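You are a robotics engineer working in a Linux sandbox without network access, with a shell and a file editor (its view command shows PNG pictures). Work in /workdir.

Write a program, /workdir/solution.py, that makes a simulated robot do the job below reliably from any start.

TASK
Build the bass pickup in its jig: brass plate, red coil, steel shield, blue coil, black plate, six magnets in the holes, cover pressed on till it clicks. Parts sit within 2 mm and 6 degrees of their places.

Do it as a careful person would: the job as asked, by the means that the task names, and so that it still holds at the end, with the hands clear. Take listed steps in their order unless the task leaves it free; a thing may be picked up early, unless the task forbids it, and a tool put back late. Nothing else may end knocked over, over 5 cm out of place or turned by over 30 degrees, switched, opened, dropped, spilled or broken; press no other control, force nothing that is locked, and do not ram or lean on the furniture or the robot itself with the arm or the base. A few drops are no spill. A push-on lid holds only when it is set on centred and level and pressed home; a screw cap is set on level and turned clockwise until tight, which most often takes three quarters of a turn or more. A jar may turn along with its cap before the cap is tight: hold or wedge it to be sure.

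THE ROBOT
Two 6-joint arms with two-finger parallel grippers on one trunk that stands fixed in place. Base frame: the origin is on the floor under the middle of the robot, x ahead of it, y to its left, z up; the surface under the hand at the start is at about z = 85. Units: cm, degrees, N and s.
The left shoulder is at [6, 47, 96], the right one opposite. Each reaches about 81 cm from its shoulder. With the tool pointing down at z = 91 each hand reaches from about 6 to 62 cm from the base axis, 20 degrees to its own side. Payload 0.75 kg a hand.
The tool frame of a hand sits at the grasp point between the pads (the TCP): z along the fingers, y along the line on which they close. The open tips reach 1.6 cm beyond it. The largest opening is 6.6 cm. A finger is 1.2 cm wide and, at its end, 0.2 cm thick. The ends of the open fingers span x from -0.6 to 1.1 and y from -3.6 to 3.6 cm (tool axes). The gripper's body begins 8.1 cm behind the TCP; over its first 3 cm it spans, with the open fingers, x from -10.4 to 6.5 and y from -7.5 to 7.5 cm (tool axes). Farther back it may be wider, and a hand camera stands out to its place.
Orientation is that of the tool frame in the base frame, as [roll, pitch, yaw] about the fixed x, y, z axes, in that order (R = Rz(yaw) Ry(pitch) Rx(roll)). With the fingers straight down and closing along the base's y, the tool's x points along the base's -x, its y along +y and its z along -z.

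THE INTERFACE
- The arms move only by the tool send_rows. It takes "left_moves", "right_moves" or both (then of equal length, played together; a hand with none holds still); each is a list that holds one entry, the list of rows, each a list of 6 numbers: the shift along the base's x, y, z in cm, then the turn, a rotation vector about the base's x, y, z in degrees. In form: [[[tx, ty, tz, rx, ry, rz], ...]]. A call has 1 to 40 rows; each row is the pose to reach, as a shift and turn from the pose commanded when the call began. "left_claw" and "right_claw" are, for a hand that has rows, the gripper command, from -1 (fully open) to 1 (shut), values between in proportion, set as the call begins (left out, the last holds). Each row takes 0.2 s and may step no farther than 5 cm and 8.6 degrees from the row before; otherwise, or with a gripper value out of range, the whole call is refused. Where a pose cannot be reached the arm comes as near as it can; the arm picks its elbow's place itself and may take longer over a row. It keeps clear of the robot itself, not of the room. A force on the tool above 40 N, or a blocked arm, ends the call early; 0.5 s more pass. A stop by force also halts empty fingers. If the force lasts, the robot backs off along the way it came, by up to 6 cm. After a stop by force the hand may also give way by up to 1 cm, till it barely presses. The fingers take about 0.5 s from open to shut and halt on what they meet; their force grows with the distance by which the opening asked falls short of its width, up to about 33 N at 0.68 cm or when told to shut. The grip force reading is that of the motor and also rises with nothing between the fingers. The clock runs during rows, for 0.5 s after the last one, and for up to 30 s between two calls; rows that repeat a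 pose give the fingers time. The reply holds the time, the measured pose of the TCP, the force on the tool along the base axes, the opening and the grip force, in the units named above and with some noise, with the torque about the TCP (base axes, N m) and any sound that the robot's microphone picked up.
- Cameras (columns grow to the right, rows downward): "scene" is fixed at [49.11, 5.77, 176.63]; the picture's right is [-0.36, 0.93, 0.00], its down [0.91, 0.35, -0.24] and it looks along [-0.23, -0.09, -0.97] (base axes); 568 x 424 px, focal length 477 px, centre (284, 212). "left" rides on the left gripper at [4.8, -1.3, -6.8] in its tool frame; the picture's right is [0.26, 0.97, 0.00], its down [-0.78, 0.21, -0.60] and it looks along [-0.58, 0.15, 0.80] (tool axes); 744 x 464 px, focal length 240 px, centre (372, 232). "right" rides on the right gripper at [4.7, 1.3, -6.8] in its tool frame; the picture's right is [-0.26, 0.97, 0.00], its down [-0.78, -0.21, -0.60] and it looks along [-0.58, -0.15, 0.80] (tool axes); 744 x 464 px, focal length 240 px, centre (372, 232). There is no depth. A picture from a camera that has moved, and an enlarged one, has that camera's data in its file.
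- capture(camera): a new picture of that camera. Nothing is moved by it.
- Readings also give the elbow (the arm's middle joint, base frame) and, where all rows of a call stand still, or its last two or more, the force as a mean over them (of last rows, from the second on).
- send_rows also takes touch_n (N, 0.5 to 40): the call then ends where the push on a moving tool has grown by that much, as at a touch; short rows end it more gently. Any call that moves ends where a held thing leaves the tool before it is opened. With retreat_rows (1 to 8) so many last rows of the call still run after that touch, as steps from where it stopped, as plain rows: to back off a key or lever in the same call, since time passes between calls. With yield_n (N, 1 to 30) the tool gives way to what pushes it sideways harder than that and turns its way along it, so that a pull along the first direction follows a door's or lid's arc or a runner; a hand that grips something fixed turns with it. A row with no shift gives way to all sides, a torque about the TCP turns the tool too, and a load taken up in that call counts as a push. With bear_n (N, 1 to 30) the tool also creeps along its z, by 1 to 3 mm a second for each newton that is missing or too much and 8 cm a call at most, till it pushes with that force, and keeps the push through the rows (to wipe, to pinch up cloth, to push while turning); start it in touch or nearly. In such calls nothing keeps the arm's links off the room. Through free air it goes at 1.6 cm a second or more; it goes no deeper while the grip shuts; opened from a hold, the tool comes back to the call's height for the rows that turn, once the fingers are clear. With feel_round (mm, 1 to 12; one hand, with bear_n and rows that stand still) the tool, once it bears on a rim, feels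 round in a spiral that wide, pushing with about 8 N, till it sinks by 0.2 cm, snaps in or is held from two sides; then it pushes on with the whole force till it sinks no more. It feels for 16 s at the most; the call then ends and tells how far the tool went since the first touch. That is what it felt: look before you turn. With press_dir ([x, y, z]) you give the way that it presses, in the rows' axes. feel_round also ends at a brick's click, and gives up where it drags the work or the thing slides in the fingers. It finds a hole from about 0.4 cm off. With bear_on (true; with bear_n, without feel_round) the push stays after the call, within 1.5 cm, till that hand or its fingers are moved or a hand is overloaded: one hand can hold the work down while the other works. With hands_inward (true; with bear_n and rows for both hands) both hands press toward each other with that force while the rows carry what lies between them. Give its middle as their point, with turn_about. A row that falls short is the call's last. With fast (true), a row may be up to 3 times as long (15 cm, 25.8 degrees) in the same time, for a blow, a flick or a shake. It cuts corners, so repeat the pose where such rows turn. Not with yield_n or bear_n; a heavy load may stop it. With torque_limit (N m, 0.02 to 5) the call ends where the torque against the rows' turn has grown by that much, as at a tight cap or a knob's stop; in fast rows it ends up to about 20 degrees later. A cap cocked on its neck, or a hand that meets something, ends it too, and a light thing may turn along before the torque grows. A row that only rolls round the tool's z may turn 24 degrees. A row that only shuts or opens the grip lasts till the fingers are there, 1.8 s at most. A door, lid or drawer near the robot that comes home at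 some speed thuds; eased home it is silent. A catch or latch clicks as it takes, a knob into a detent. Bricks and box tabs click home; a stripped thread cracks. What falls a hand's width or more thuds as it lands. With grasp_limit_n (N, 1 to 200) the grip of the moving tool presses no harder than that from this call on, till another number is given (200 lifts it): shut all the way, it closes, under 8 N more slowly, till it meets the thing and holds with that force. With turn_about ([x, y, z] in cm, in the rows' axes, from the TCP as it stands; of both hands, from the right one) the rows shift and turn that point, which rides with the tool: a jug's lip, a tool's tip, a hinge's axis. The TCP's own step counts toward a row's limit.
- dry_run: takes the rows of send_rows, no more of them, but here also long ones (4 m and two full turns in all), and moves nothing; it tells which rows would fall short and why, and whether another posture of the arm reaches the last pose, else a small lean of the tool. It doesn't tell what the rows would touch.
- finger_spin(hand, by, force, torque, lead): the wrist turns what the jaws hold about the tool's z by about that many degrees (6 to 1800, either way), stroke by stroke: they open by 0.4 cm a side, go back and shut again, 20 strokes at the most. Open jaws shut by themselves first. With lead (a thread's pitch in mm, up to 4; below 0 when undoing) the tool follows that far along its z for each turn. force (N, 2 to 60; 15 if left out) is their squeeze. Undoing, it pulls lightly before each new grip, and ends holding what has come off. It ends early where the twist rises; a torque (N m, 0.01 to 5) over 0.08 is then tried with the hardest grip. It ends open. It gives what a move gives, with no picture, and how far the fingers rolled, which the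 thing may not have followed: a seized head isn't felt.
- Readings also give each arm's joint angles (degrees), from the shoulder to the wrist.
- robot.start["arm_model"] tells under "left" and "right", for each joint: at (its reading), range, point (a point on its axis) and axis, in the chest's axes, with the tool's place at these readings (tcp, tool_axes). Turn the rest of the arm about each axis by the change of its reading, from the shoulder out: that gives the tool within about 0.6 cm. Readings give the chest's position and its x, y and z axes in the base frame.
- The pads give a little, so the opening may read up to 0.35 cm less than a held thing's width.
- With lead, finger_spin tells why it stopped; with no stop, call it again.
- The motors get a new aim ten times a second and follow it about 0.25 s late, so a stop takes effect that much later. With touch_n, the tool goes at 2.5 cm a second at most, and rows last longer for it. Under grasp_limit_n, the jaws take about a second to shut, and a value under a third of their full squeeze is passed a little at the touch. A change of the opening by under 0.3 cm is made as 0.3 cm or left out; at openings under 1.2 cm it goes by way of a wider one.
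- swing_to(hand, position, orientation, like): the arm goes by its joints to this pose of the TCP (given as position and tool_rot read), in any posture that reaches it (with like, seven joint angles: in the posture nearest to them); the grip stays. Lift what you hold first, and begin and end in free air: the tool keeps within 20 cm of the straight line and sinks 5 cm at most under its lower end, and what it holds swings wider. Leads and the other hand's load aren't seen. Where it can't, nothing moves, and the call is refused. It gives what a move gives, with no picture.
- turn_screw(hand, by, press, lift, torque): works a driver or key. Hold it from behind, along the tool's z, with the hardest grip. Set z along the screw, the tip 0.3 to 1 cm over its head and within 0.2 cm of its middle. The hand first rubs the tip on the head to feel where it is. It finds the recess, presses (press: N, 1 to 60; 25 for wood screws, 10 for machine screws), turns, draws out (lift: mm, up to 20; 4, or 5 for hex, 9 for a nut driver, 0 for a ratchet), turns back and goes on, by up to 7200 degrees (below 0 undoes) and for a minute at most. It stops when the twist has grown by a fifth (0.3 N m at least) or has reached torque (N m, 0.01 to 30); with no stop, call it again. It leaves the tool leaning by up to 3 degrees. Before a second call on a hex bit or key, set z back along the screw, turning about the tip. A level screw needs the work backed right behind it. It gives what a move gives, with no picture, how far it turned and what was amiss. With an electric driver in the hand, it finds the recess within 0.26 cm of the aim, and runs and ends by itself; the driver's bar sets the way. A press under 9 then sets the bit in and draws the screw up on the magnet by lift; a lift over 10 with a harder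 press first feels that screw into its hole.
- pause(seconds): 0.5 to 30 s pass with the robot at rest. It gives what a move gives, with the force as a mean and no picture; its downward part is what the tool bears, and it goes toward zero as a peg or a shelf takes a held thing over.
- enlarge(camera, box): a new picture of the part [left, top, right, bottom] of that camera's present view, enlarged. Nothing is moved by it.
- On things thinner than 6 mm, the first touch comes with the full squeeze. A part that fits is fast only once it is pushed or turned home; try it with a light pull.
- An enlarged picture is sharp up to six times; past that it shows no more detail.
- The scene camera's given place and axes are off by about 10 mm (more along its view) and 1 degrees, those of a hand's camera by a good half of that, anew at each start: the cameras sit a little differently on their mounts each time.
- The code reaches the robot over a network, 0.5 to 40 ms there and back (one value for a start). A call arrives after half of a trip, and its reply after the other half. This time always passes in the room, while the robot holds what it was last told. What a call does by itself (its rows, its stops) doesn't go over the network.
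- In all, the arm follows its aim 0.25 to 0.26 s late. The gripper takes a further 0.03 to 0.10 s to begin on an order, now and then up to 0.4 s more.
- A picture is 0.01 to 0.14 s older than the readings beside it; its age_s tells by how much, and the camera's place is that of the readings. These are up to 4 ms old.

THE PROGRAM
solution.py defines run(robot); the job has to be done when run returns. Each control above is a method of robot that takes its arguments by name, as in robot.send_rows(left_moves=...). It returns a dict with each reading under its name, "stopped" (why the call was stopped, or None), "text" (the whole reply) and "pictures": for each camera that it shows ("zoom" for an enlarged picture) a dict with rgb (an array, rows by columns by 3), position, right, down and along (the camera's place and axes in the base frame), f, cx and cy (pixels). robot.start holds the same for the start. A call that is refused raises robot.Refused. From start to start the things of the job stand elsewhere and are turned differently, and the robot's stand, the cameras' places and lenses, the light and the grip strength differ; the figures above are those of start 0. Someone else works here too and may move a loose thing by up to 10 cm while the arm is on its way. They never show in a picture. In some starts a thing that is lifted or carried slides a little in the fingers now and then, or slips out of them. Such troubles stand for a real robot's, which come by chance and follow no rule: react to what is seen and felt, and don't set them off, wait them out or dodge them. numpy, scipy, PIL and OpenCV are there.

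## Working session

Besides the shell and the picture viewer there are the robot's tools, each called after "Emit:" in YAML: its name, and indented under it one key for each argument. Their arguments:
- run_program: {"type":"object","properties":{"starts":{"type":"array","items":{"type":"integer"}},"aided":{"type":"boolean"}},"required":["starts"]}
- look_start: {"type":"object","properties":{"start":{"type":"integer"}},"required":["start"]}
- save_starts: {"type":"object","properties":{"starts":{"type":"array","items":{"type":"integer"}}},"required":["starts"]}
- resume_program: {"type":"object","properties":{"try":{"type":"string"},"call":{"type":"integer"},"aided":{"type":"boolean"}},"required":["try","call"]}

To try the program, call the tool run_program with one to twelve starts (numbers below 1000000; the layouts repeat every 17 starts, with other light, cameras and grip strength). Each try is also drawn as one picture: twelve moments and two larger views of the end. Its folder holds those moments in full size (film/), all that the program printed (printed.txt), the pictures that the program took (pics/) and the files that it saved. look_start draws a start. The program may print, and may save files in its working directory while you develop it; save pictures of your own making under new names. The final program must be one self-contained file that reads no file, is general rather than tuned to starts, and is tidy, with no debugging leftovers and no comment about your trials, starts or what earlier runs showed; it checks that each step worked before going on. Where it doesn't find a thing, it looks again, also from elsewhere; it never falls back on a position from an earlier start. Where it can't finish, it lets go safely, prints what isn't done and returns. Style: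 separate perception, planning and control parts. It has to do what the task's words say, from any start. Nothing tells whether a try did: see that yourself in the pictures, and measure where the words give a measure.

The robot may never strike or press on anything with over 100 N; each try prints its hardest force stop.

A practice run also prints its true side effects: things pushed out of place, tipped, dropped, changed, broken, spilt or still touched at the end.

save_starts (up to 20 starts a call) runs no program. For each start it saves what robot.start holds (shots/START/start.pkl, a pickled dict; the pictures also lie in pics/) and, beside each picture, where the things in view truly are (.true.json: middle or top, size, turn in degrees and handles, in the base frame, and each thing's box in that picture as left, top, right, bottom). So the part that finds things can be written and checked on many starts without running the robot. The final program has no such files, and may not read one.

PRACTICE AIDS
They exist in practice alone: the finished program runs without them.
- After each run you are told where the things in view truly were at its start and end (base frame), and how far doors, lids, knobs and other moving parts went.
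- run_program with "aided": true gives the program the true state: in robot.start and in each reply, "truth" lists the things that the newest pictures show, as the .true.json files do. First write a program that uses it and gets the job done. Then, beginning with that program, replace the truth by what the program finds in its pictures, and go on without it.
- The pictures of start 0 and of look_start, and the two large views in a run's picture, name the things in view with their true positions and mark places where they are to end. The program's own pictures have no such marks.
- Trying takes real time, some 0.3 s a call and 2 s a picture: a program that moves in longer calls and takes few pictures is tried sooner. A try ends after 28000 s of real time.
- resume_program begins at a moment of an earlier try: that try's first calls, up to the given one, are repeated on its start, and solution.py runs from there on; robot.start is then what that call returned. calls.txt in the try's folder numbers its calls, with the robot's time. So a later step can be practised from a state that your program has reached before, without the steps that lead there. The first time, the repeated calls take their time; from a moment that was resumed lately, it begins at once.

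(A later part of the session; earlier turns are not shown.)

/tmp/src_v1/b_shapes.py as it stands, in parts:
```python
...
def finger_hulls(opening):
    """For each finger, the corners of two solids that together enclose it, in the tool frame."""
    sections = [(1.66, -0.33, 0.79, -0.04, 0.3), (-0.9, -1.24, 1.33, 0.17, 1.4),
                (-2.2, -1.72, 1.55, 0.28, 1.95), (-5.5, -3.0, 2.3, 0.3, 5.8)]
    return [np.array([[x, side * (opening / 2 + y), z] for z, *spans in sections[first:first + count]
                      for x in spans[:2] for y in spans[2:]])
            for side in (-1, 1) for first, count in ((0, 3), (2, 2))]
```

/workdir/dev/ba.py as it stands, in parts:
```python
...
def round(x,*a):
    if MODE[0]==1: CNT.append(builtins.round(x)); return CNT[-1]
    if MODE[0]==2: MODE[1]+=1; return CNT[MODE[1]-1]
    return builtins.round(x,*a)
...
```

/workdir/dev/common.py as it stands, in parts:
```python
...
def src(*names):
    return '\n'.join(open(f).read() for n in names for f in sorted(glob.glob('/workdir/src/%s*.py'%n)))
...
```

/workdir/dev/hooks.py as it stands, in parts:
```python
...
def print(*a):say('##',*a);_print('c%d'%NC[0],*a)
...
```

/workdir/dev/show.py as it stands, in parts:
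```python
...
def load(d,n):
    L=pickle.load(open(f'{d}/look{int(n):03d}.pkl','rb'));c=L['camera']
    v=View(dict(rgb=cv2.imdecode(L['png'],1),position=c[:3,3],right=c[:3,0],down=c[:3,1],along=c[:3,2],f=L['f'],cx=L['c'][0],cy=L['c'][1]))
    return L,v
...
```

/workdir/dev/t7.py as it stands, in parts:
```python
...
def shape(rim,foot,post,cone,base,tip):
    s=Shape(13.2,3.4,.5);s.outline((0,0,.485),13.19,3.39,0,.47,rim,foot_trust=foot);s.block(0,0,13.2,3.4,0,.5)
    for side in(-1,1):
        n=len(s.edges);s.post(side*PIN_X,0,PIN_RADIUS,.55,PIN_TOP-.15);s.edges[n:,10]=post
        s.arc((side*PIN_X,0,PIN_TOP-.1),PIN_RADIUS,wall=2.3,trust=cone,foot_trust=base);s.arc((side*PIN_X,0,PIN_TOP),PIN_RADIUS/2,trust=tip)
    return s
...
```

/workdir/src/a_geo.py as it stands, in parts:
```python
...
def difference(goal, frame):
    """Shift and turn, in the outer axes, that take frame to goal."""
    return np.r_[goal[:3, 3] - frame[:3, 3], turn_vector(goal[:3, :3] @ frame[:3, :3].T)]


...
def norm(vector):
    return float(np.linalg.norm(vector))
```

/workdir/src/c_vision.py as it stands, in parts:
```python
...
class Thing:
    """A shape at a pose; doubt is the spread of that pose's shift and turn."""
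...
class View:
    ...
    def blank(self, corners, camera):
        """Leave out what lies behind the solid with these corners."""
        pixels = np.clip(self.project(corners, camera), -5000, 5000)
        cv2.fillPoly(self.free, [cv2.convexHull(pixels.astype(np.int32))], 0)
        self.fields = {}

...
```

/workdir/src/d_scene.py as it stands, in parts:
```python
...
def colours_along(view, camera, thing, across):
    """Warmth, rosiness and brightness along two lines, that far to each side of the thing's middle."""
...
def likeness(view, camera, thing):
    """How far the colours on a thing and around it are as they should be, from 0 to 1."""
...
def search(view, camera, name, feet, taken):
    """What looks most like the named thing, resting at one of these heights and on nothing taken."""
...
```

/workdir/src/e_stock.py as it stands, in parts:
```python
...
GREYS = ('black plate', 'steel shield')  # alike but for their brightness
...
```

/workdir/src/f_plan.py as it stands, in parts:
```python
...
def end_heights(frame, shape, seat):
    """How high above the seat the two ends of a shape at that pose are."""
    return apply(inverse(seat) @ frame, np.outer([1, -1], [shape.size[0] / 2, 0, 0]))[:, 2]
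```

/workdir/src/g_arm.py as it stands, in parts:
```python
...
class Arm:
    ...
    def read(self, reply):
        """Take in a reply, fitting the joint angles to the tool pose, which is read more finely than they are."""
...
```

```bash
cd /workdir; awk '/== take steel/{c++} c==1' runs/017_start8/trace.txt | cut -c1-190 | head -70
```

```text
== take steel shield right tilt 22 c97 t=142
  L18 c99 r ok=1 d=[ 0.    0.   -0.09  0.19 -0.09 -0.07] ste:597/96 moved [-0.    0.    0.   -0.    0.    0.06]
  settle 0.25 n=1 [ 0.03  0.02  0.06 -0.12 -0.33  0.54] 
  L19 c102 r ok=1 d=[ 0.01  0.04 -0.01  0.01  0.02 -0.  ] ste:637/91 moved [-0.01 -0.    0.   -0.    0.   -0.01]
  settle 0.15 n=1 [-0.03 -0.01  0.01 -0.15 -0.34  0.24] 
  sink n=1 [-0.04  0.03  0.07 -0.12 -0.42  0.45] 
  sink n=2 [ 0.03  0.    0.02 -0.17 -0.37  0.59] 
  shut: opening 2.60 force 29.7
== insert   c108 t=158
  L20 c110 r ok=1 d=[ 0.02 -0.06  0.03 -0.18 -0.1   0.03] jig:397/97 held 640/89 [-0.01  0.03  0.06 -0.    0.04  0.28]
  settle 0.25 n=2 [ 0.06 -0.03  0.04 -0.13  0.14  0.07] 
  settle 0.15 n=1 [-0.05 -0.04 -0.25 -0.42  0.33  0.02] 
  L21 c114 r ok=1 d=[ 0.01 -0.    0.01 -0.08  0.05 -0.  ] jig:515/97 held 640/88 [-0.    0.    0.    0.01  0.01  0.04]
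  settle 0.05 n=4 [-0.   -0.04 -0.01 -0.55  0.44  0.12] 
  sink n=2 [-0.04 -0.06 -0.56 -1.18  0.67  0.03] B
  L22 c121 r ok=1 d=[-0.   -0.01  0.01 -0.05 -0.02 -0.04] jig:553/96 held 640/94 [ 0.02 -0.    0.03 -0.13  1.03  0.16]
=> enter [0.55 0.53]
  L23 c123 r ok=1 d=[ 0.02  0.01 -0.    0.08 -0.01  0.04] jig:385/97 held 640/88 [-0.   -0.    0.   -0.07  0.02 -0.04]
  settle 0.25 n=0 [-0.13 -0.09 -0.82  0.24  0.18  0.21] B
  settle 0.15 n=0 [-0.13 -0.09 -1.37  0.24  0.18  0.21] B
  L24 c124 r ok=1 d=[ 0.    0.    0.01  0.03 -0.01  0.  ] jig:385/97 held 640/90 [-0. -0.  0. -0.  0.  0.]
  settle 0.05 n=0 [-0.14 -0.1  -1.68  0.22  0.18  0.22] B
  sink n=0 [-0.14 -0.1  -2.43  0.22  0.18  0.22] B
  L25 c125 r ok=1 d=[ 0.    0.    0.01  0.02 -0.01  0.  ] jig:386/97 held 640/91 [-0.   -0.    0.    0.01 -0.01  0.  ]
=> enter [2.42 2.46]
  L26 c127 r ok=1 d=[-0.   -0.03 -0.02 -0.02  0.03 -0.07] jig:342/98 held 640/84 [ 0.    0.    0.   -0.02  0.   -0.01]
  settle 0.25 n=0 [-0.2  -0.19 -3.06  0.25  0.14  0.35] B
  settle 0.15 n=0 [-0.2  -0.19 -3.61  0.25  0.14  0.35] B
  L27 c128 r ok=1 d=[ 0.    0.01  0.02  0.04 -0.03  0.01] jig:344/98 held 640/84 [-0. -0.  0.  0. -0. -0.]
  settle 0.05 n=0 [-0.2  -0.14 -3.94  0.2   0.17  0.34] B
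  sink n=0 [-0.2  -0.14 -4.69  0.2   0.17  0.34] B
  L28 c129 r ok=1 d=[ 0.    0.01  0.02  0.04 -0.02  0.01] jig:339/98 held 637/83 [-0.    0.    0.    0.01  0.01  0.  ]
=> enter [4.69 4.72]
  L29 c131 r ok=1 d=[ 0.01 -0.02 -0.02 -0.06  0.01 -0.02] jig:340/97 held 640/82 [-0.    0.   -0.    0.03  0.01  0.01]
  settle 0.25 n=0 [ 0.03  0.15 -4.98  1.17 -0.38  0.57] B
  settle 0.15 n=0 [ 0.03  0.15 -5.53  1.17 -0.38  0.57] B
  L30 c132 r ok=1 d=[-0.    0.01  0.03  0.05 -0.05  0.01] jig:342/96 held 640/84 [ 0.   -0.    0.    0.02  0.01  0.01]
  settle 0.05 n=0 [-0.04  0.12 -5.86  1.13 -0.31  0.57] B
  sink n=0 [-0.04  0.12 -6.61  1.13 -0.31  0.57] B
  L31 c133 r ok=1 d=[-0.    0.01  0.03  0.05 -0.04  0.01] jig:340/97 held 640/83 [0.   0.   0.   0.02 0.01 0.  ]
=> enter [6.52 6.75]
  L32 c135 r ok=1 d=[ 0.   -0.03 -0.05 -0.14  0.13 -0.05] jig:337/98 held 637/79 [-0.   -0.    0.   -0.   -0.01 -0.  ]
  settle 0.25 n=0 [ 0.34  0.56 -6.61  1.33 -0.56  0.46] B
  settle 0.15 n=0 [ 0.34  0.56 -7.16  1.33 -0.56  0.46] B
  L33 c136 r ok=1 d=[-0.    0.01  0.02  0.04 -0.06  0.  ] jig:334/98 held 640/78 [-0.   -0.   -0.    0.01  0.02  0.  ]
  settle 0.05 n=0 [ 0.37  0.47 -7.48  1.31 -0.49  0.46] B
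  sink n=0 [ 0.37  0.47 -8.23  1.31 -0.49  0.46] B
  L34 c137 r ok=1 d=[ 0.    0.    0.02  0.04 -0.05  0.  ] jig:330/98 held 640/82 [ 0.   -0.   -0.    0.01  0.02 -0.01]
=> enter [8.11 8.39]
  L35 c139 r ok=1 d=[ 0.01 -0.02 -0.04 -0.14  0.09 -0.03] jig:322/97 held 640/81 [ 0.    0.    0.    0.01 -0.01  0.  ]
  settle 0.25 n=0 [ 0.58  1.09 -8.45  1.32 -0.52  0.27] B
  settle 0.15 n=0 [ 0.58  1.09 -9.    1.32 -0.52  0.27] B
  L36 c140 r ok=1 d=[ 0.    0.    0.01  0.03 -0.06 -0.  ] jig:320/98 held 637/80 [-0.    0.    0.    0.   -0.01 -0.  ]
  settle 0.05 n=0 [ 0.65  1.13 -9.32  1.28 -0.46  0.26] B
  sink n=0 [  0.65   1.13 -10.07   1.28  -0.46   0.26] B
  L37 c141 r ok=1 d=[ 0.    0.    0.02  0.04 -0.05 -0.  ] jig:319/98 held 637/79 [-0.   -0.    0.    0.01 -0.    0.  ]
=> enter [ 9.96 10.22]
== set_down  c142 t=192
  L38 c144 r ok=1 d=[-0.11 -0.01 -0.   -0.08  0.11  0.05]  held 640/87 [ 0.01  0.   -0.    0.02  0.02  0.01]
  settle 0.05 n=7 [-0.04  0.01 -0.01 -0.42  0.04  0.26] 
  sink n=4 [ 0.02 -0.05 -0.03 -1.5   1.08 -0.36] 
## Trying again, as the steel shield does not go into its place.
```

```bash
cd /workdir && cat > dev/tr.py <<'EOF'
# tr.py rundir pattern k [lines]: trace from the k-th line matching the pattern
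import sys,re
L=open(sys.argv[1]+'/trace.txt').read().split('\n');i=[n for n,l in enumerate(L) if re.search(sys.argv[2],l)][int(sys.argv[3])]
for l in L[i:i+int((sys.argv+[25])[4])]:print(re.sub(r' +',' ',l).replace('-0. ','0 ').replace('0. ','0 ').replace('0.]','0]').replace('0.','.')[:170])
EOF
python dev/tr.py runs/017_start18 '== take mag' 4 18; echo ...; python dev/tr.py runs/017_start18 '== set_down' 0 8; echo; python dev/tr.py runs/017_start14 '== take black' 0 18;  echo; python dev/tr.py runs/017_start14 '== take mag' 3 32;
```

```text
== take magnet right tilt 10 c305 t=397
 L63 c307 r ok=1 d=[ .05 .13 -.04 .15 -.08 -.72] jig:131/86 mag:95/79 moved [ 0 0 0 0 0 -0]
 settle .25 n=1 [ .15 .04 -.13 -.05 .11 .12] 
 L64 c310 r ok=1 d=[-.01 .1 -.02 -.06 .04 -.23] mag:128/78 moved [0 0 0 0 0 -.01]
 settle .15 n=1 [ .06 -.06 -.04 -.01 .12 .23] 
 sink n=1 [ .03 .06 .03 0 .15 .23] 
 sink n=1 [ .01 0 .01 -.01 .13 .33] 
 shut: opening .78 force 32.6
== insert c315 t=410
 L65 c317 r ok=1 d=[ .17 -.03 -.05 .43 -.62 .42] jig:336/88 held 97/86 [-.01 .01 .01 0 -.47 0 ]
 settle .25 n=1 [ .05 0 -.01 .14 .1 -.19] 
 settle .15 n=1 [ .05 -.04 -.14 .15 .08 -.19] 
 L66 c320 r ok=1 d=[ .03 .01 .02 -.07 .04 -.01] jig:418/85 bra:106/53 held 101/80 [0 0 0 -.07 -.15 .02]
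 settle .05 n=1 [-.02 .04 -.01 .12 .02 -.29] 
 sink n=2 [-.24 -.24 -.51 -.64 .64 -.08] B
 L67 c324 r ok=1 d=[-.02 .01 .01 -.05 .03 -.01] jig:468/80 held 110/89 [ .17 .01 -.07 -.05 4.21 .01]
=> enter [.53 .59]
 L68 c326 r ok=1 d=[ 0 0 .01 .06 -.15 -.01] jig:343/86 held 111/91 [ .05 .01 -.02 -.11 1.03 .01]
...
== set_down c382 t=475
 L83 c384 r ok=1 d=[ .06 .2 .02 -.28 .05 .41] jig:492/83 held 131/84 [-.07 -.02 .22 -.2 -1.92 .06]
 settle .05 n=6 [ .03 -.02 0 -.28 .21 -.25] 
 sink n=3 [ .05 .06 0 -1.05 2.3 .27] 
## Trying again, as the magnet does not go into its place.
== take magnet right tilt 10 c396 t=492
 L84 c398 r ok=1 d=[ .02 .14 0 -.19 .13 -.18] jig:149/79 mag:100/73 moved [ .05 -.02 .07 .06 .31 0 ]
 settle .25 n=1 [-.05 .04 0 -.13 .08 -.18] 

== take black plate right tilt 32 c153 t=217
 L29 c155 r ok=1 d=[-.08 -.03 -.02 -.05 -.03 -.18] bla:592/95 moved [ .01 0 0 0 0 .05]
 settle .25 n=1 [ .03 -.15 .04 .08 -.18 .03] 
 L30 c158 r ok=1 d=[ .02 -.01 -.01 .01 -.05 -.01] bla:832/89 moved [-.01 0 0 0 0 0 ]
 settle .15 n=1 [-.05 .07 .02 .24 -.26 -.2 ] 
 sink n=2 [-.09 .05 .05 .01 -.04 .04] 
 sink n=1 [-.01 -.03 .02 -.08 .06 -.04] 
 shut: opening 2.58 force 32.8
== insert c164 t=232
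 L31 c166 r ok=1 d=[ .08 .09 0 -.17 -.12 -.01] jig:318/99 held 602/87 [-.03 .01 .06 -.18 -.1 -.01]
 settle .25 n=1 [ .07 -.01 .09 .07 -.47 .16] 
 settle .15 n=1 [-.08 -.02 -.2 -.65 .31 -.23] 
 L32 c169 r ok=1 d=[-.04 0 -.02 -.12 -.04 .06] jig:404/98 held 600/79 [0 0 0 -.12 -.05 .03]
 settle .035 n=1 [-.01 .02 -.02 -.75 .67 -.58] 
 sink n=6 [-.05 -.09 -.12 -2.17 1.08 -.15] B
 L33 c177 r ok=1 d=[ 0 .02 .02 -.01 0 .02] jig:416/97 held 597/73 [0 0 0 -.06 -.03 -.01]
=> enter [ .38 -.09]
 L34 c179 r ok=1 d=[ .03 .02 -.01 -.05 .04 -.02] jig:376/98 held 597/82 [0 0 0 -.04 0 -.01]

== take magnet right tilt 18 c341 t=433
 L74 c343 r ok=1 d=[ .03 0 -.03 .15 -.02 -.08] mag:105/90 moved [0 -.01 0 0 0 -.01]
 settle .25 n=1 [-.03 -.02 .08 .16 -.29 -.25] 
 L75 c346 r ok=1 d=[-.01 .05 -.02 -.06 -.05 -.05] mag:141/82 moved [ 0 0 0 0 0 -.02]
 settle .15 n=1 [ .05 -.03 -.07 .15 -.21 -.28] 
 sink n=2 [ .05 0 .15 .43 -.56 -.27] 
 sink n=1 [ .02 -.01 -.04 .52 -.67 -.27] 
 shut: opening .78 force 33.1
== insert c352 t=447
 L76 c354 r ok=1 d=[0 -.04 0 .04 .12 .14] jig:517/91 held 82/89 [-.02 .02 0 -.12 .1 .02]
 settle .25 n=1 [ .06 .04 .37 .25 -.29 0 ] 
 settle .15 n=0 [ .06 .04 -.18 .25 -.29 0 ] 
 L77 c356 r ok=1 d=[ 0 -.01 -.03 .04 -.04 -.02] jig:448/94 held 81/98 [0 0 -.01 -.17 -.08 .04]
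 settle .05 n=7 [-.01 -.03 -.25 .12 -.26 -.07] 
 sink n=1 [-.04 -.05 -.78 .05 -.2 -.07] B
 L78 c365 r ok=1 d=[ .01 -.01 .01 .03 .05 .01] jig:451/94 held 78/76 [0 0 -.01 -.15 -.06 .04]
=> enter [.79 .8 ]
 L79 c367 r ok=1 d=[0 -.01 0 -.02 0 .1 ] jig:422/95 held 81/89 [ 0 0 .01 0 -.04 0 ]
 settle .25 n=1 [ .08 .01 -.02 .25 -.5 -.2 ] 
 settle .15 n=1 [-.05 .03 -.02 .05 -.41 -.13] 
 L80 c370 r ok=1 d=[ .01 .02 0 .07 .01 -.02] jig:426/94 held 81/89 [0 0 0 -.04 -.03 .02]
 settle .05 n=2 [ 0 -.03 -.01 -.03 -.39 -.18] 
 sink n=3 [-.01 .01 .15 -.08 -.34 -.14] 
 L81 c376 r ok=1 d=[ 0 -.01 0 .05 .06 -.05] jig:539/94 held 35/77 [-.01 .01 .05 .21 .6 -.02]
=> enter [-.21 -.2 ]
 sink n=1 [-.03 -.03 -.04 .44 -.56 0 ] 
 L82 c379 r ok=1 d=[-.01 -.01 -.01 .02 .03 0 ] jig:521/86 mag:101/92 moved [ .03 -.02 .09 .16 .07 0 ]
=> inspect True
== take magnet right tilt 14 c381 t=476
 L83 c383 r ok=1 d=[ .01 .06 0 .03 .02 -.05] mag:98/81 moved [0 -.01 0 0 0 0 ]
 settle .25 n=1 [ .13 -.06 .01 .37 -.19 -.25] 
 L84 c386 r ok=1 d=[-.02 .01 -.02 .04 -.04 .01] mag:136/82 moved [ .01 .01 0 0 0 -.02]
```

```bash
cd /workdir && python dev/tr.py runs/017_start27 '== survey' 0 7; python dev/tr.py runs/017_start27 '== take black' 0 22; python - <<'EOF'
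import sys;sys.argv=sys.argv[:1]
exec(open('dev/show.py').read())
for n in(1,5):
    L,v=load('runs/017_start27',n);print([(a,f[:3,3].round(1).tolist()) for a,f,d in L['things'] if a in('steel shield','black plate')])
EOF
ls runs/017_start27/pics | head -20; python dev/show.py runs/017_start27 3 4 crop=0,0,744,330; python - <<'EOF'
import cv2,glob,numpy as np
f=sorted(glob.glob('/workdir/runs/017_start27/pics/*scene*.png'));print(f[:3])
a=cv2.imread('/workdir/dev/a.png');s=cv2.resize(cv2.imread(f[0] if len(f)<2 else f[1])[60:330,100:470],None,fx=2,fy=2,interpolation=cv2.INTER_CUBIC)
cv2.imwrite('/workdir/dev/a.png',np.vstack([a,np.pad(s,((0,0),(0,a.shape[1]-s.shape[1]),(0,0)))]))
EOF
```

```text
== survey c12 t=11
 L1 c15 l ok=1 d=[ .73 .45 .22 -.67 -1.72 -2.08] jig:535/93 moved [-.07 -.02 0 0 0 .13]
 L2 c17 l ok=1 d=[-.04 .03 -.02 .02 -.09 -.1 ] jig:583/94 moved [ .01 .01 0 0 0 -.01]
 L3 c20 r ok=1 d=[.83 .9 .22 2.4 2.55 .76] jig:492/95 moved [0 -.02 0 0 0 -.02]
 L4 c22 r ok=1 d=[ .03 .02 -.02 -.02 .12 -.03] jig:576/93 moved [0 .01 0 0 0 .01]
== take brass plate right tilt 38 c22 t=39
 L5 c24 r ok=1 d=[-.01 .04 0 -.45 .1 -.16] bra:780/88 moved [ .01 0 0 0 0 -.1 ]
== take black plate right tilt 8 c214 t=271
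 L50 c216 r ok=0 d=[0 0 0 0 0 0] bla:765/22 moved [0 0 0 0 0 0]
 closer black plate 765/22 [0 0 0 0 0 0]
## Trying again, as the black plate is not where it was.
== survey c218 t=279
 L51 c222 l ok=1 d=[-.04 -.02 .03 -.47 .14 .15] jig:664/94 moved [-.01 .03 0 0 0 0 ]
 L52 c224 l ok=1 d=[-.01 .03 -.04 .09 -.05 -.02] jig:551/94 moved [ 0 -.02 0 0 0 0 ]
 L53 c227 r ok=1 d=[ .06 -.08 .07 .26 .25 .02] jig:688/96 moved [ .01 0 0 0 0 -.03]
 L54 c229 r ok=1 d=[-.02 .03 -.03 -.02 .03 .06] jig:558/94 moved [ 0 .02 0 0 0 0 ]
== take black plate right tilt 8 c229 t=302
 L55 c231 r ok=0 d=[0 0 0 0 0 0] bla:667/19 moved [0 0 0 0 0 0]
 closer black plate 667/19 [0 0 0 0 0 0]
## Trying again, as the black plate is not where it was.
== survey c233 t=311
 L56 c237 l ok=1 d=[0 .03 .04 -.28 .17 .1 ] jig:603/93 moved [0 .01 0 0 0 .01]
 L57 c239 l ok=1 d=[ 0 .02 -.04 0 -.07 -.01] jig:553/88 moved [-.01 -.02 0 0 0 0 ]
 L58 c242 r ok=1 d=[ .04 -.04 .05 .24 .19 .02] jig:671/96 moved [ .01 0 0 0 0 -.03]
 L59 c244 r ok=1 d=[-.02 .02 -.02 .01 .06 .01] jig:556/94 moved [ 0 .02 0 0 0 .01]
== take black plate right tilt 8 c244 t=335
 L60 c246 r ok=0 d=[0 0 0 0 0 0] bla:745/19 moved [0 0 0 0 0 0]
 closer black plate 745/19 [0 0 0 0 0 0]
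## Trying again, as the black plate is not where it was.
[('black plate', [53.7, -6.8, 86.3]), ('steel shield', [22.1, -46.0, 86.3])]
[('black plate', [22.1, -46.0, 86.3]), ('steel shield', [53.8, -6.8, 86.3])]
000_left.json
000_left.png
000_right.json
000_right.png
000_scene.json
000_scene.png
002_left.json
002_left.png
004_left.json
004_left.png
007_left.json
007_left.png
009_right.json
009_right.png
011_right.json
011_right.png
014_right.json
014_right.png
015_scene.json
015_scene.png
['/workdir/runs/017_start27/pics/000_scene.png', '/workdir/runs/017_start27/pics/015_scene.png', '/workdir/runs/017_start27/pics/253_scene.png']
```

View /workdir/dev/a.png

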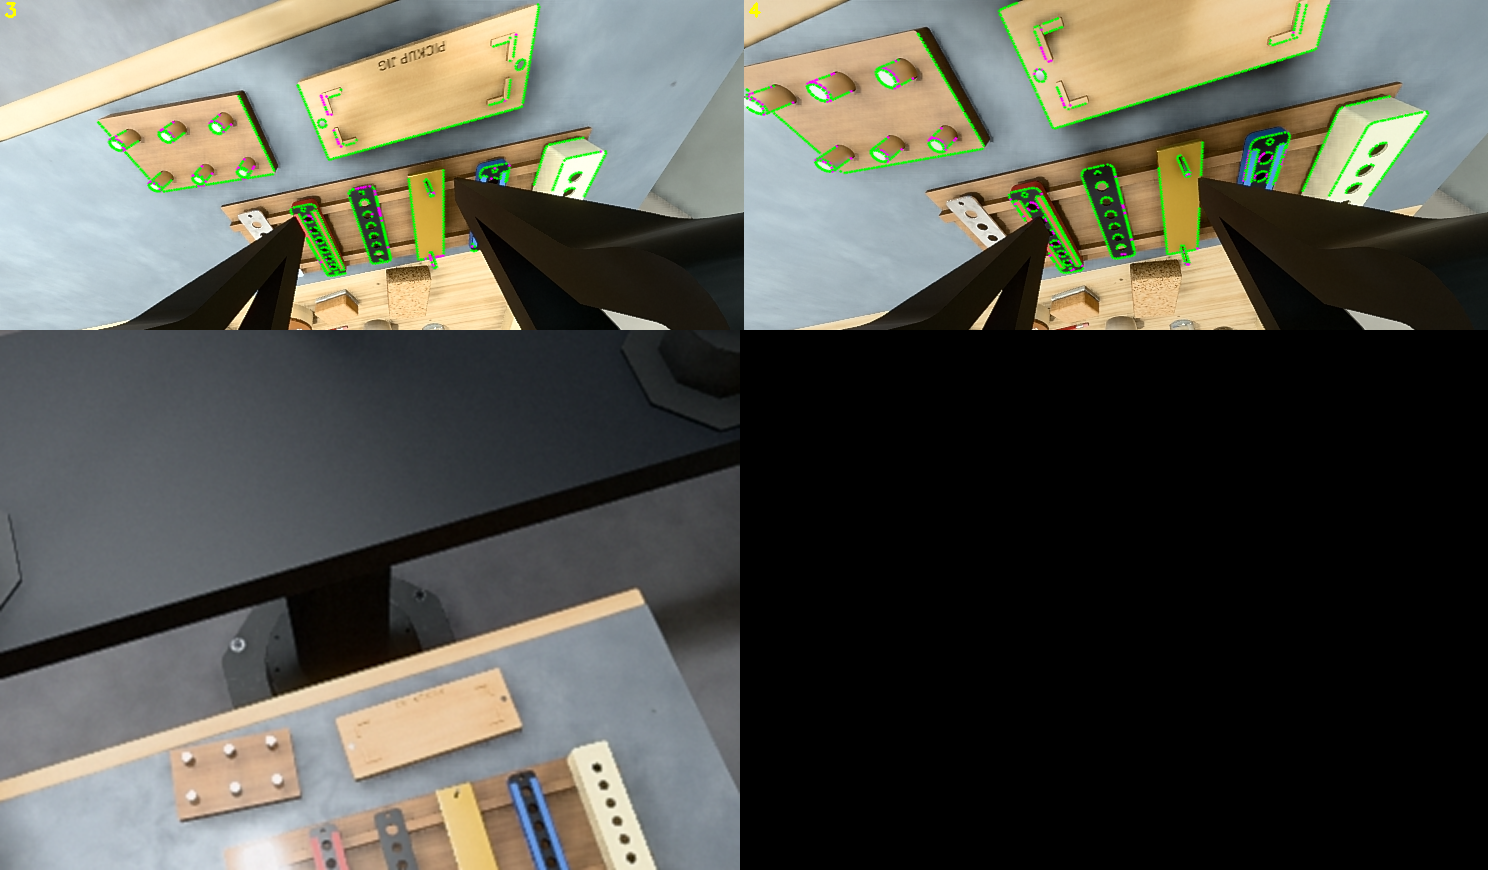

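```bash
cd /workdir && cat > dev/an16.py <<'EOF'
import sys;_a=sys.argv;sys.argv=_a[:1]
exec(open('dev/show.py').read());sys.argv=_a
np.set_printoptions(precision=2,suppress=True,linewidth=220)
for d in sys.argv[1:]:
    N=len(glob.glob(d+'/look*.pkl'));out=[];big=[]
    for n in range(1,N+1):
        L,v=load(d,n);cam=L['tool']@L['mount']
        if L['held']:
            x=difference(L['postheld'],L['held'][1])
            if norm(x[:3])>.15 or norm(x[3:])>3:big.append('L%d %s %s'%(n,L['held'][0][:3],x))
            continue
        for h in finger_hulls(L['opening']):v.blank(h,L['mount'])
        s=''
        for (name,f),(seen,sup) in zip(L['post'],L['sup']):
            if name in GREYS and f[2,3]<86.5 and seen>100 and sup>.6:
                t=Thing(name,f);w,r,b=colours_along(v,cam,t,.97)
                if len(b)>8:s+='%s%d'%(name[0],np.median(b))
        if s:out.append(s)
    print(d,' '.join(out));print('   ','; '.join(big))
EOF
python dev/an16.py runs/017_start*
```

```text
runs/017_start14 b226 b233s61 b195s35 b211s36 b54s213 b63 b17s198 b16s197 b46 b30s173 b33s205 b43 b68 b70 b32 b40 b35 b35
    
runs/017_start18 s113 s90 b224s44 b241s47 b97 b99 b146 b35s202 b36s200 b67 b49s167 b42s193 b69 b102 b50 b44
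    L13 bra [-0.04  0.02  0.18  0.08  0.18  0.54]; L61 mag [-0.01 -0.   -0.18  0.44 -2.07 -0.02]; L67 mag [ 0.17  0.01 -0.07 -0.05  4.21  0.01]; L71 mag [ 0.3   0.05 -0.21  0.04  4.97 -0.  ]; L73 mag [ 0.34 -0.01 -0.24  0.38  7.93 -0.06]; L76 mag [ 0.17 -0.02 -0.14  0.32  4.21 -0.07]; L79 mag [ 0.09 -0.02 -0.08  0.25  5.75 -0.07]; L83 mag [-0.07 -0.02  0.22 -0.2  -1.92  0.06]
runs/017_start27 b48 b43 s53 s69 s82 s19 s21 s47 s28 s33 s30 s32
    
runs/017_start8 b248s71 b255s58 s61 b83 b75 b32s254 b35s255 b47s255 b83s255 b51s255 b76s254 b82 b86 b59 b83
    L61 mag [ 0.06  0.03  0.08  0.86  4.41 -0.08]
```

```bash
cd /workdir && python dev/show.py runs/017_start18 66 67 69 71 73 76 79 83 crop=290,70,470,260 s=2 cols=4; grep -E "^  L(6[5-9]|7[0-9]|8[0-3]) " runs/017_start18/trace.txt | sed 's/.*\(L[0-9]* c[0-9]*\).*held/\1/' | tr -s ' '
```

```text
L65 c317 97/86 [-0.01 0.01 0.01 0. -0.47 0. ]
L66 c320 101/80 [-0. -0. 0. -0.07 -0.15 0.02]
L67 c324 110/89 [ 0.17 0.01 -0.07 -0.05 4.21 0.01]
L68 c326 111/91 [ 0.05 0.01 -0.02 -0.11 1.03 0.01]
L69 c330 111/84 [ 0.01 -0. -0.01 -0.01 0.17 0.01]
L70 c334 111/69 [-0.03 -0.02 -0. -0.05 0.01 0.01]
L71 c336 117/83 [ 0.3 0.05 -0.21 0.04 4.97 -0. ]
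L72 c340 116/78 [ 0. -0.01 0. -0.02 -0.1 0.02]
L73 c345 127/85 [ 0.34 -0.01 -0.24 0.38 7.93 -0.06]
L74 c347 131/86 [ 0.01 0.01 0.01 0.19 0.91 -0.1 ]
L75 c352 130/85 [ 0.01 -0. -0. -0.08 0.2 0.07]
L76 c356 133/82 [ 0.17 -0.02 -0.14 0.32 4.21 -0.07]
L77 c358 136/88 [ 0.02 0.01 -0. 0.33 0.55 -0.16]
L78 c362 133/85 [ 0.01 -0. -0.01 -0.11 0.2 0.08]
L79 c370 133/77 [ 0.09 -0.02 -0.08 0.25 5.75 -0.07]
L80 c372 136/79 [ 0.02 0.01 0. 0.45 0.61 -0.2 ]
L81 c376 136/72 [ 0. -0. -0.01 -0. 0.42 0.01]
L82 c381 136/62 [ 0. -0. -0. -0.23 0.17 0.17]
L83 c384 131/84 [-0.07 -0.02 0.22 -0.2 -1.92 0.06]
```

View /workdir/dev/a.png

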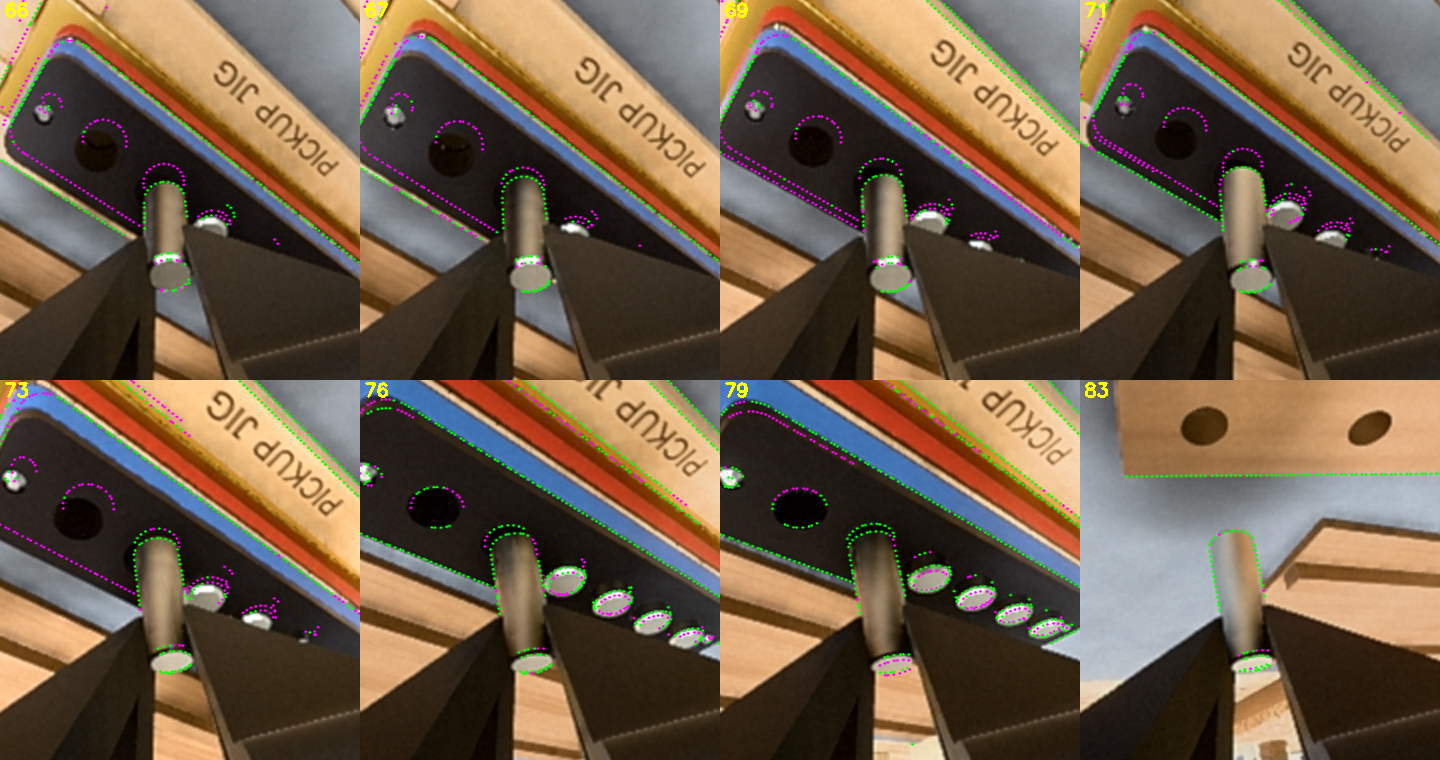

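```bash
cd /workdir && python dev/replay.py runs/017_start18 60 68; python dev/show.py runs/017_start18 62 63 64 65 crop=0,0,744,300 cols=2
```

```text
60 True 0.5s jig:396/85 bra:109/65 bla:570/93
61 True 0.3s jig:272/83 mag:65/6 bra:122/78 bla:545/90
62 True 0.4s jig:346/78 mag:82/5 mag:101/84 bra:129/79 bla:542/98
63 True 0.3s jig:131/88[ 0.35  0.15 -0.54] mag:432/94 mag:95/80 mag:112/95
64 True 0.3s jig:82/97 mag:470/94 mag:128/78 mag:167/95
65 True 0.3s jig:336/88 mag:122/97 bra:93/40 bla:487/50 mag:67/17 mag:72/30
66 True 0.2s jig:413/85 mag:155/98 bra:106/53 bla:475/57
67 True 0.3s jig:473/78 mag:140/98 bra:108/55 bla:485/57
68 True 0.2s jig:344/86 mag:170/97 bra:92/71 bla:457/59
```

View /workdir/dev/a.png

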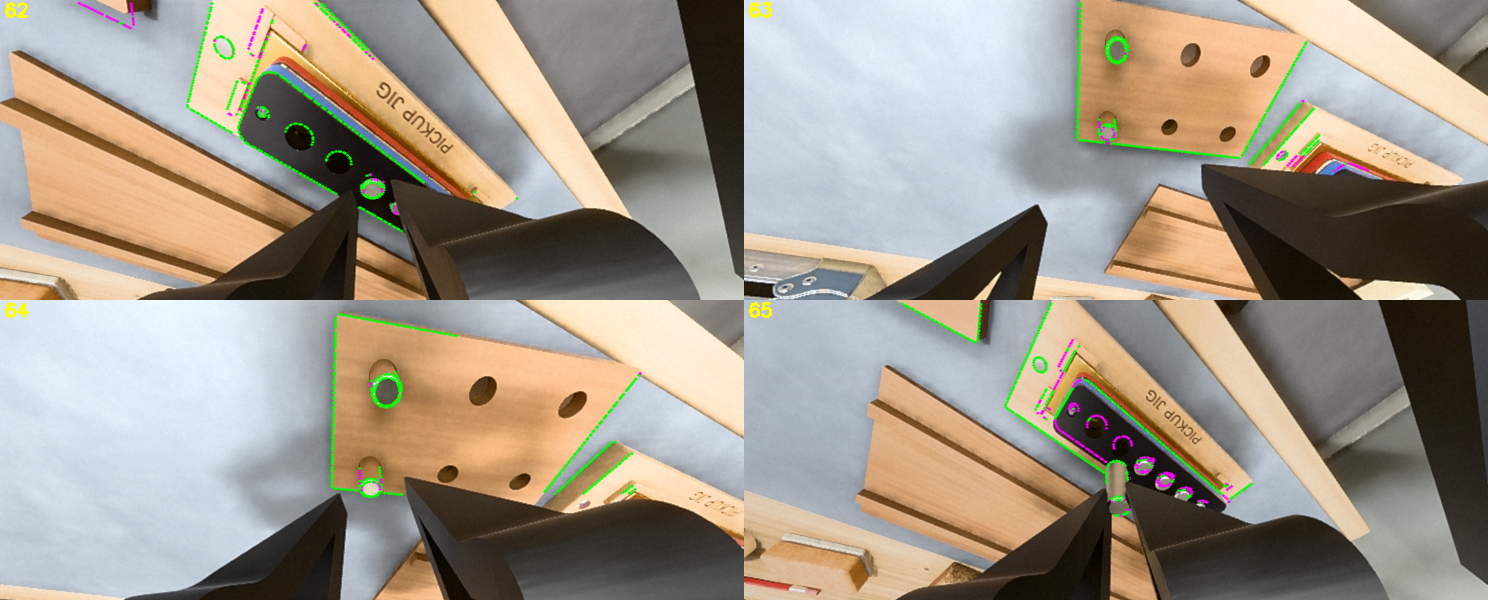

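```bash
cd /workdir && for s in 18 14 8; do python dev/tr.py runs/017_start$s '== take cover' 0 32 | tail -n 20 | grep -v "settle"; echo; done; cat > dev/an17.py <<'EOF'
import sys;_a=sys.argv;sys.argv=_a[:1]
exec(open('dev/show.py').read());sys.argv=_a
from collections import defaultdict
for d in sys.argv[1:]:
    R=defaultdict(list)
    for n in range(1,5):
        L,v=load(d,n);cam=L['tool']@L['mount']
        for h in finger_hulls(L['opening']):v.blank(h,L['mount'])
        for (name,f),(seen,sup) in zip(L['post'],L['sup']):
            if name!='magnet' and seen>100:R[name[:3]].append('%d'%(100*likeness(v,cam,Thing(name,f))))
    print(d[-7:],' '.join(k+':'+','.join(x) for k,x in R.items()))
EOF
python dev/an17.py runs/017_start* runs/016_start5
```

```text
 shut: opening 3.27 force 33.0
== insert c461 t=571
 L98 c463 l ok=0 d=[ 0 0 0 0 0 0] jig:142/77 held 770/74 [-.05 .03 .05 .49 -.14 .02]
 L99 c466 l ok=1 d=[ .07 -.01 -.01 .1 -.13 .29] jig:142/94 held 767/79 [0 0 0 .02 0 .02]
 sink n=3 [-.02 .03 -.01 .4 .66 -.26] 
 L100 c471 l ok=1 d=[-.01 0 .01 0 .03 .08] jig:148/94 held 770/80 [0 0 0 -.01 .01 -.01]
=> enter [ .06 -.03]
 sink n=4 [ .07 .01 .15 1.04 .93 -.53] 
 L101 c477 l ok=1 d=[-.01 .01 .04 -.02 .13 -.01] jig:177/82 cov:857/76 moved [-.04 -.07 .09 -.22 -.34 .56]
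=> inspect True
== press c480 t=598
 L102 c482 r ok=1 d=[ .07 -.04 -.15 -.39 -.06 .18] jig:200/91
 !! c484 16 None 
 !! c485 24 None heard: snap
## The pickup is built.


 shut: opening 3.25 force 33.3
== insert c451 t=562
 L97 c453 l ok=1 d=[ .06 .07 .03 .09 -.18 .16] jig:400/94 held 622/95 [-.03 0 .03 .22 -.36 .04]
 L98 c456 l ok=1 d=[ 0 -.01 .01 .04 -.03 0 ] jig:420/94 held 622/94 [ 0 -.01 0 -.03 .08 .01]
 sink n=2 [ .02 -.02 .05 .08 .3 .06] 
 L99 c460 l ok=1 d=[0 .01 0 .07 -.01 .01] jig:424/94 held 622/97 [ 0 0 0 .01 .03 -.01]
=> enter [-.06 -.05]
 sink n=4 [ .04 -.06 .13 .51 .63 -.01] 
 L100 c466 l ok=1 d=[ .01 -.03 .02 .02 -.05 .01] jig:473/88 cov:763/89 moved [ .01 -.01 .12 -.39 .2 -.13]
=> inspect True
== press c468 t=581
 L101 c470 l ok=1 d=[ .02 -.04 -.05 -.08 -.04 -.01] jig:482/94
 !! c472 16 None 
 !! c473 24 None heard: snap
## The pickup is built.


 shut: opening 3.26 force 29.7
== insert c419 t=528
 L95 c421 l ok=1 d=[ .03 0 .03 -.08 -.07 .17] jig:330/91 held 900/90 [-.03 .01 .08 -.15 -.19 .2 ]
 L96 c424 l ok=1 d=[ .01 -.01 0 .02 -.01 .05] jig:371/87 held 900/93 [0 -.01 0 .05 -.03 -.02]
 sink n=2 [ .04 -.03 .14 .13 -.13 -.21] 
 L97 c430 l ok=1 d=[0 0 -.01 .03 .03 .04] jig:386/85 held 902/94 [ 0 0 0 .03 -.04 -.03]
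=> enter [-.13 -.16]
 sink n=4 [ .02 0 .03 .01 -.07 -.36] 
 L98 c436 l ok=1 d=[ .03 .02 .02 .03 .09 -.04] jig:625/81 cov:967/87 moved [-.06 -.07 .1 -.24 -.6 .6 ]
=> inspect True
== press c438 t=549
 L99 c440 l ok=1 d=[ .08 -.05 -.05 -.1 0 -.06] jig:443/91
 !! c443 16 None 
 !! c444 24 None heard: snap
## The pickup is built.


start14 jig:100,100,100,100 mag:92,85,93 cov:100,100,0 blu:100,100,0 red:100,100,100,100 bra:100,100 bla:100,100,100,100 ste:100,96,100
start18 jig:0,100,100,100 mag:0,93,100 cov:33,0 blu:100,100,100,100 bra:100,100,90,100 ste:96,92,96,85 red:100,100 bla:100,100
start27 jig:100,100,100,100 mag:0,93,100 cov:100,100,100,100 blu:100,100,0,100 red:0,100,100,100 bra:100,100,100,100 bla:0,100,100
_start8 jig:100,100,100,100 mag:100,0,96,100 cov:100,100,100,100 blu:100,100,0,100 red:100,100,100,100 bra:100,94,100,100 bla:100,100,0 ste:92,100,100
_start5 jig:100,100,100,100 mag:100,88,100 cov:100,100,100,100 blu:100,100,0,100 red:0,100,100,100 bra:100,100,100,100 bla:100,100,100,100 ste:100,100,100,100
```

```bash
cd /workdir && cat > dev/an18.py <<'EOF'
import sys,re;_a=sys.argv;sys.argv=_a[:1]
exec(open('dev/show.py').read());exec(src('f'));sys.argv=_a
for d in sys.argv[1:]:
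    T=open(d+'/trace.txt').read().split('\n');out=[]
    for i,l in enumerate(T):
        if l.startswith('=> inspect'):
            n=int(re.search(r'L(\d+)',[x for x in T[:i] if x.startswith('  L')][-1]).group(1));L,v=load(d,n);k=L['focus'][0]
            for h in finger_hulls(L['opening']):v.blank(h,L['mount'])
            t=Thing(*L['post'][k]);seat=L['things'][k][1];h=end_heights(t.frame,t.shape,seat)
            out.append('%s %d xy%.2f z%.2f,%.2f'%(t.name[:3],100*L['sup'][k][1],norm(difference(t.frame,seat)[:2]),*h)+('' if t.name=='magnet' else ' like%d'%(100*likeness(v,L['tool']@L['mount'],t))))
    print(d[-7:],' | '.join(out))
EOF
python dev/an18.py runs/017_start*
```

```text
start14 bra 62 xy0.07 z0.07,0.10 like96 | red 85 xy0.02 z0.04,0.07 like100 | ste 92 xy0.03 z0.05,0.07 like100 | blu 88 xy0.02 z0.07,0.04 like100 | bla 80 xy0.14 z0.02,-0.00 like96 | mag 91 xy0.02 z0.05,0.05 | mag 87 xy0.04 z0.07,0.06 | mag 90 xy0.02 z0.07,0.06 | mag 92 xy0.03 z0.09,0.09 | mag 91 xy0.03 z0.08,0.08 | mag 90 xy0.04 z0.07,0.07 | cov 89 xy0.01 z0.17,0.08 like100
start18 bra 66 xy0.02 z-0.01,0.07 like71 | red 91 xy0.03 z0.01,0.04 like100 | ste 90 xy0.02 z0.09,0.04 like100 | blu 92 xy0.03 z0.05,0.10 like100 | bla 89 xy0.05 z0.06,-0.01 like93 | mag 85 xy0.02 z0.07,0.07 | mag 88 xy0.01 z0.05,0.05 | mag 93 xy0.00 z0.05,0.05 | mag 84 xy0.00 z0.03,0.02 | mag 74 xy0.01 z0.05,0.05 | mag 92 xy0.02 z0.07,0.07 | cov 76 xy0.08 z0.11,0.06 like100
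start27 bra 71 xy0.08 z0.02,0.04 like93 | red 91 xy0.03 z0.03,0.06 like100 | ste 92 xy0.01 z0.01,0.05 like43 | blu 91 xy0.05 z0.04,0.08 like100
_start8 bra 65 xy0.12 z-0.10,-0.20 like96 | red 89 xy0.04 z0.05,0.07 like100 | ste 94 xy0.04 z0.07,0.08 like100 | blu 89 xy0.06 z0.05,-0.01 like100 | bla 61 xy0.13 z0.16,0.04 like100 | mag 83 xy0.07 z0.04,0.04 | mag 80 xy0.05 z0.07,0.07 | mag 71 xy0.01 z0.05,0.05 | mag 91 xy0.06 z0.08,0.08 | mag 96 xy0.03 z0.02,0.02 | mag 96 xy0.04 z-0.02,-0.03 | cov 87 xy0.09 z0.13,0.07 like100
```

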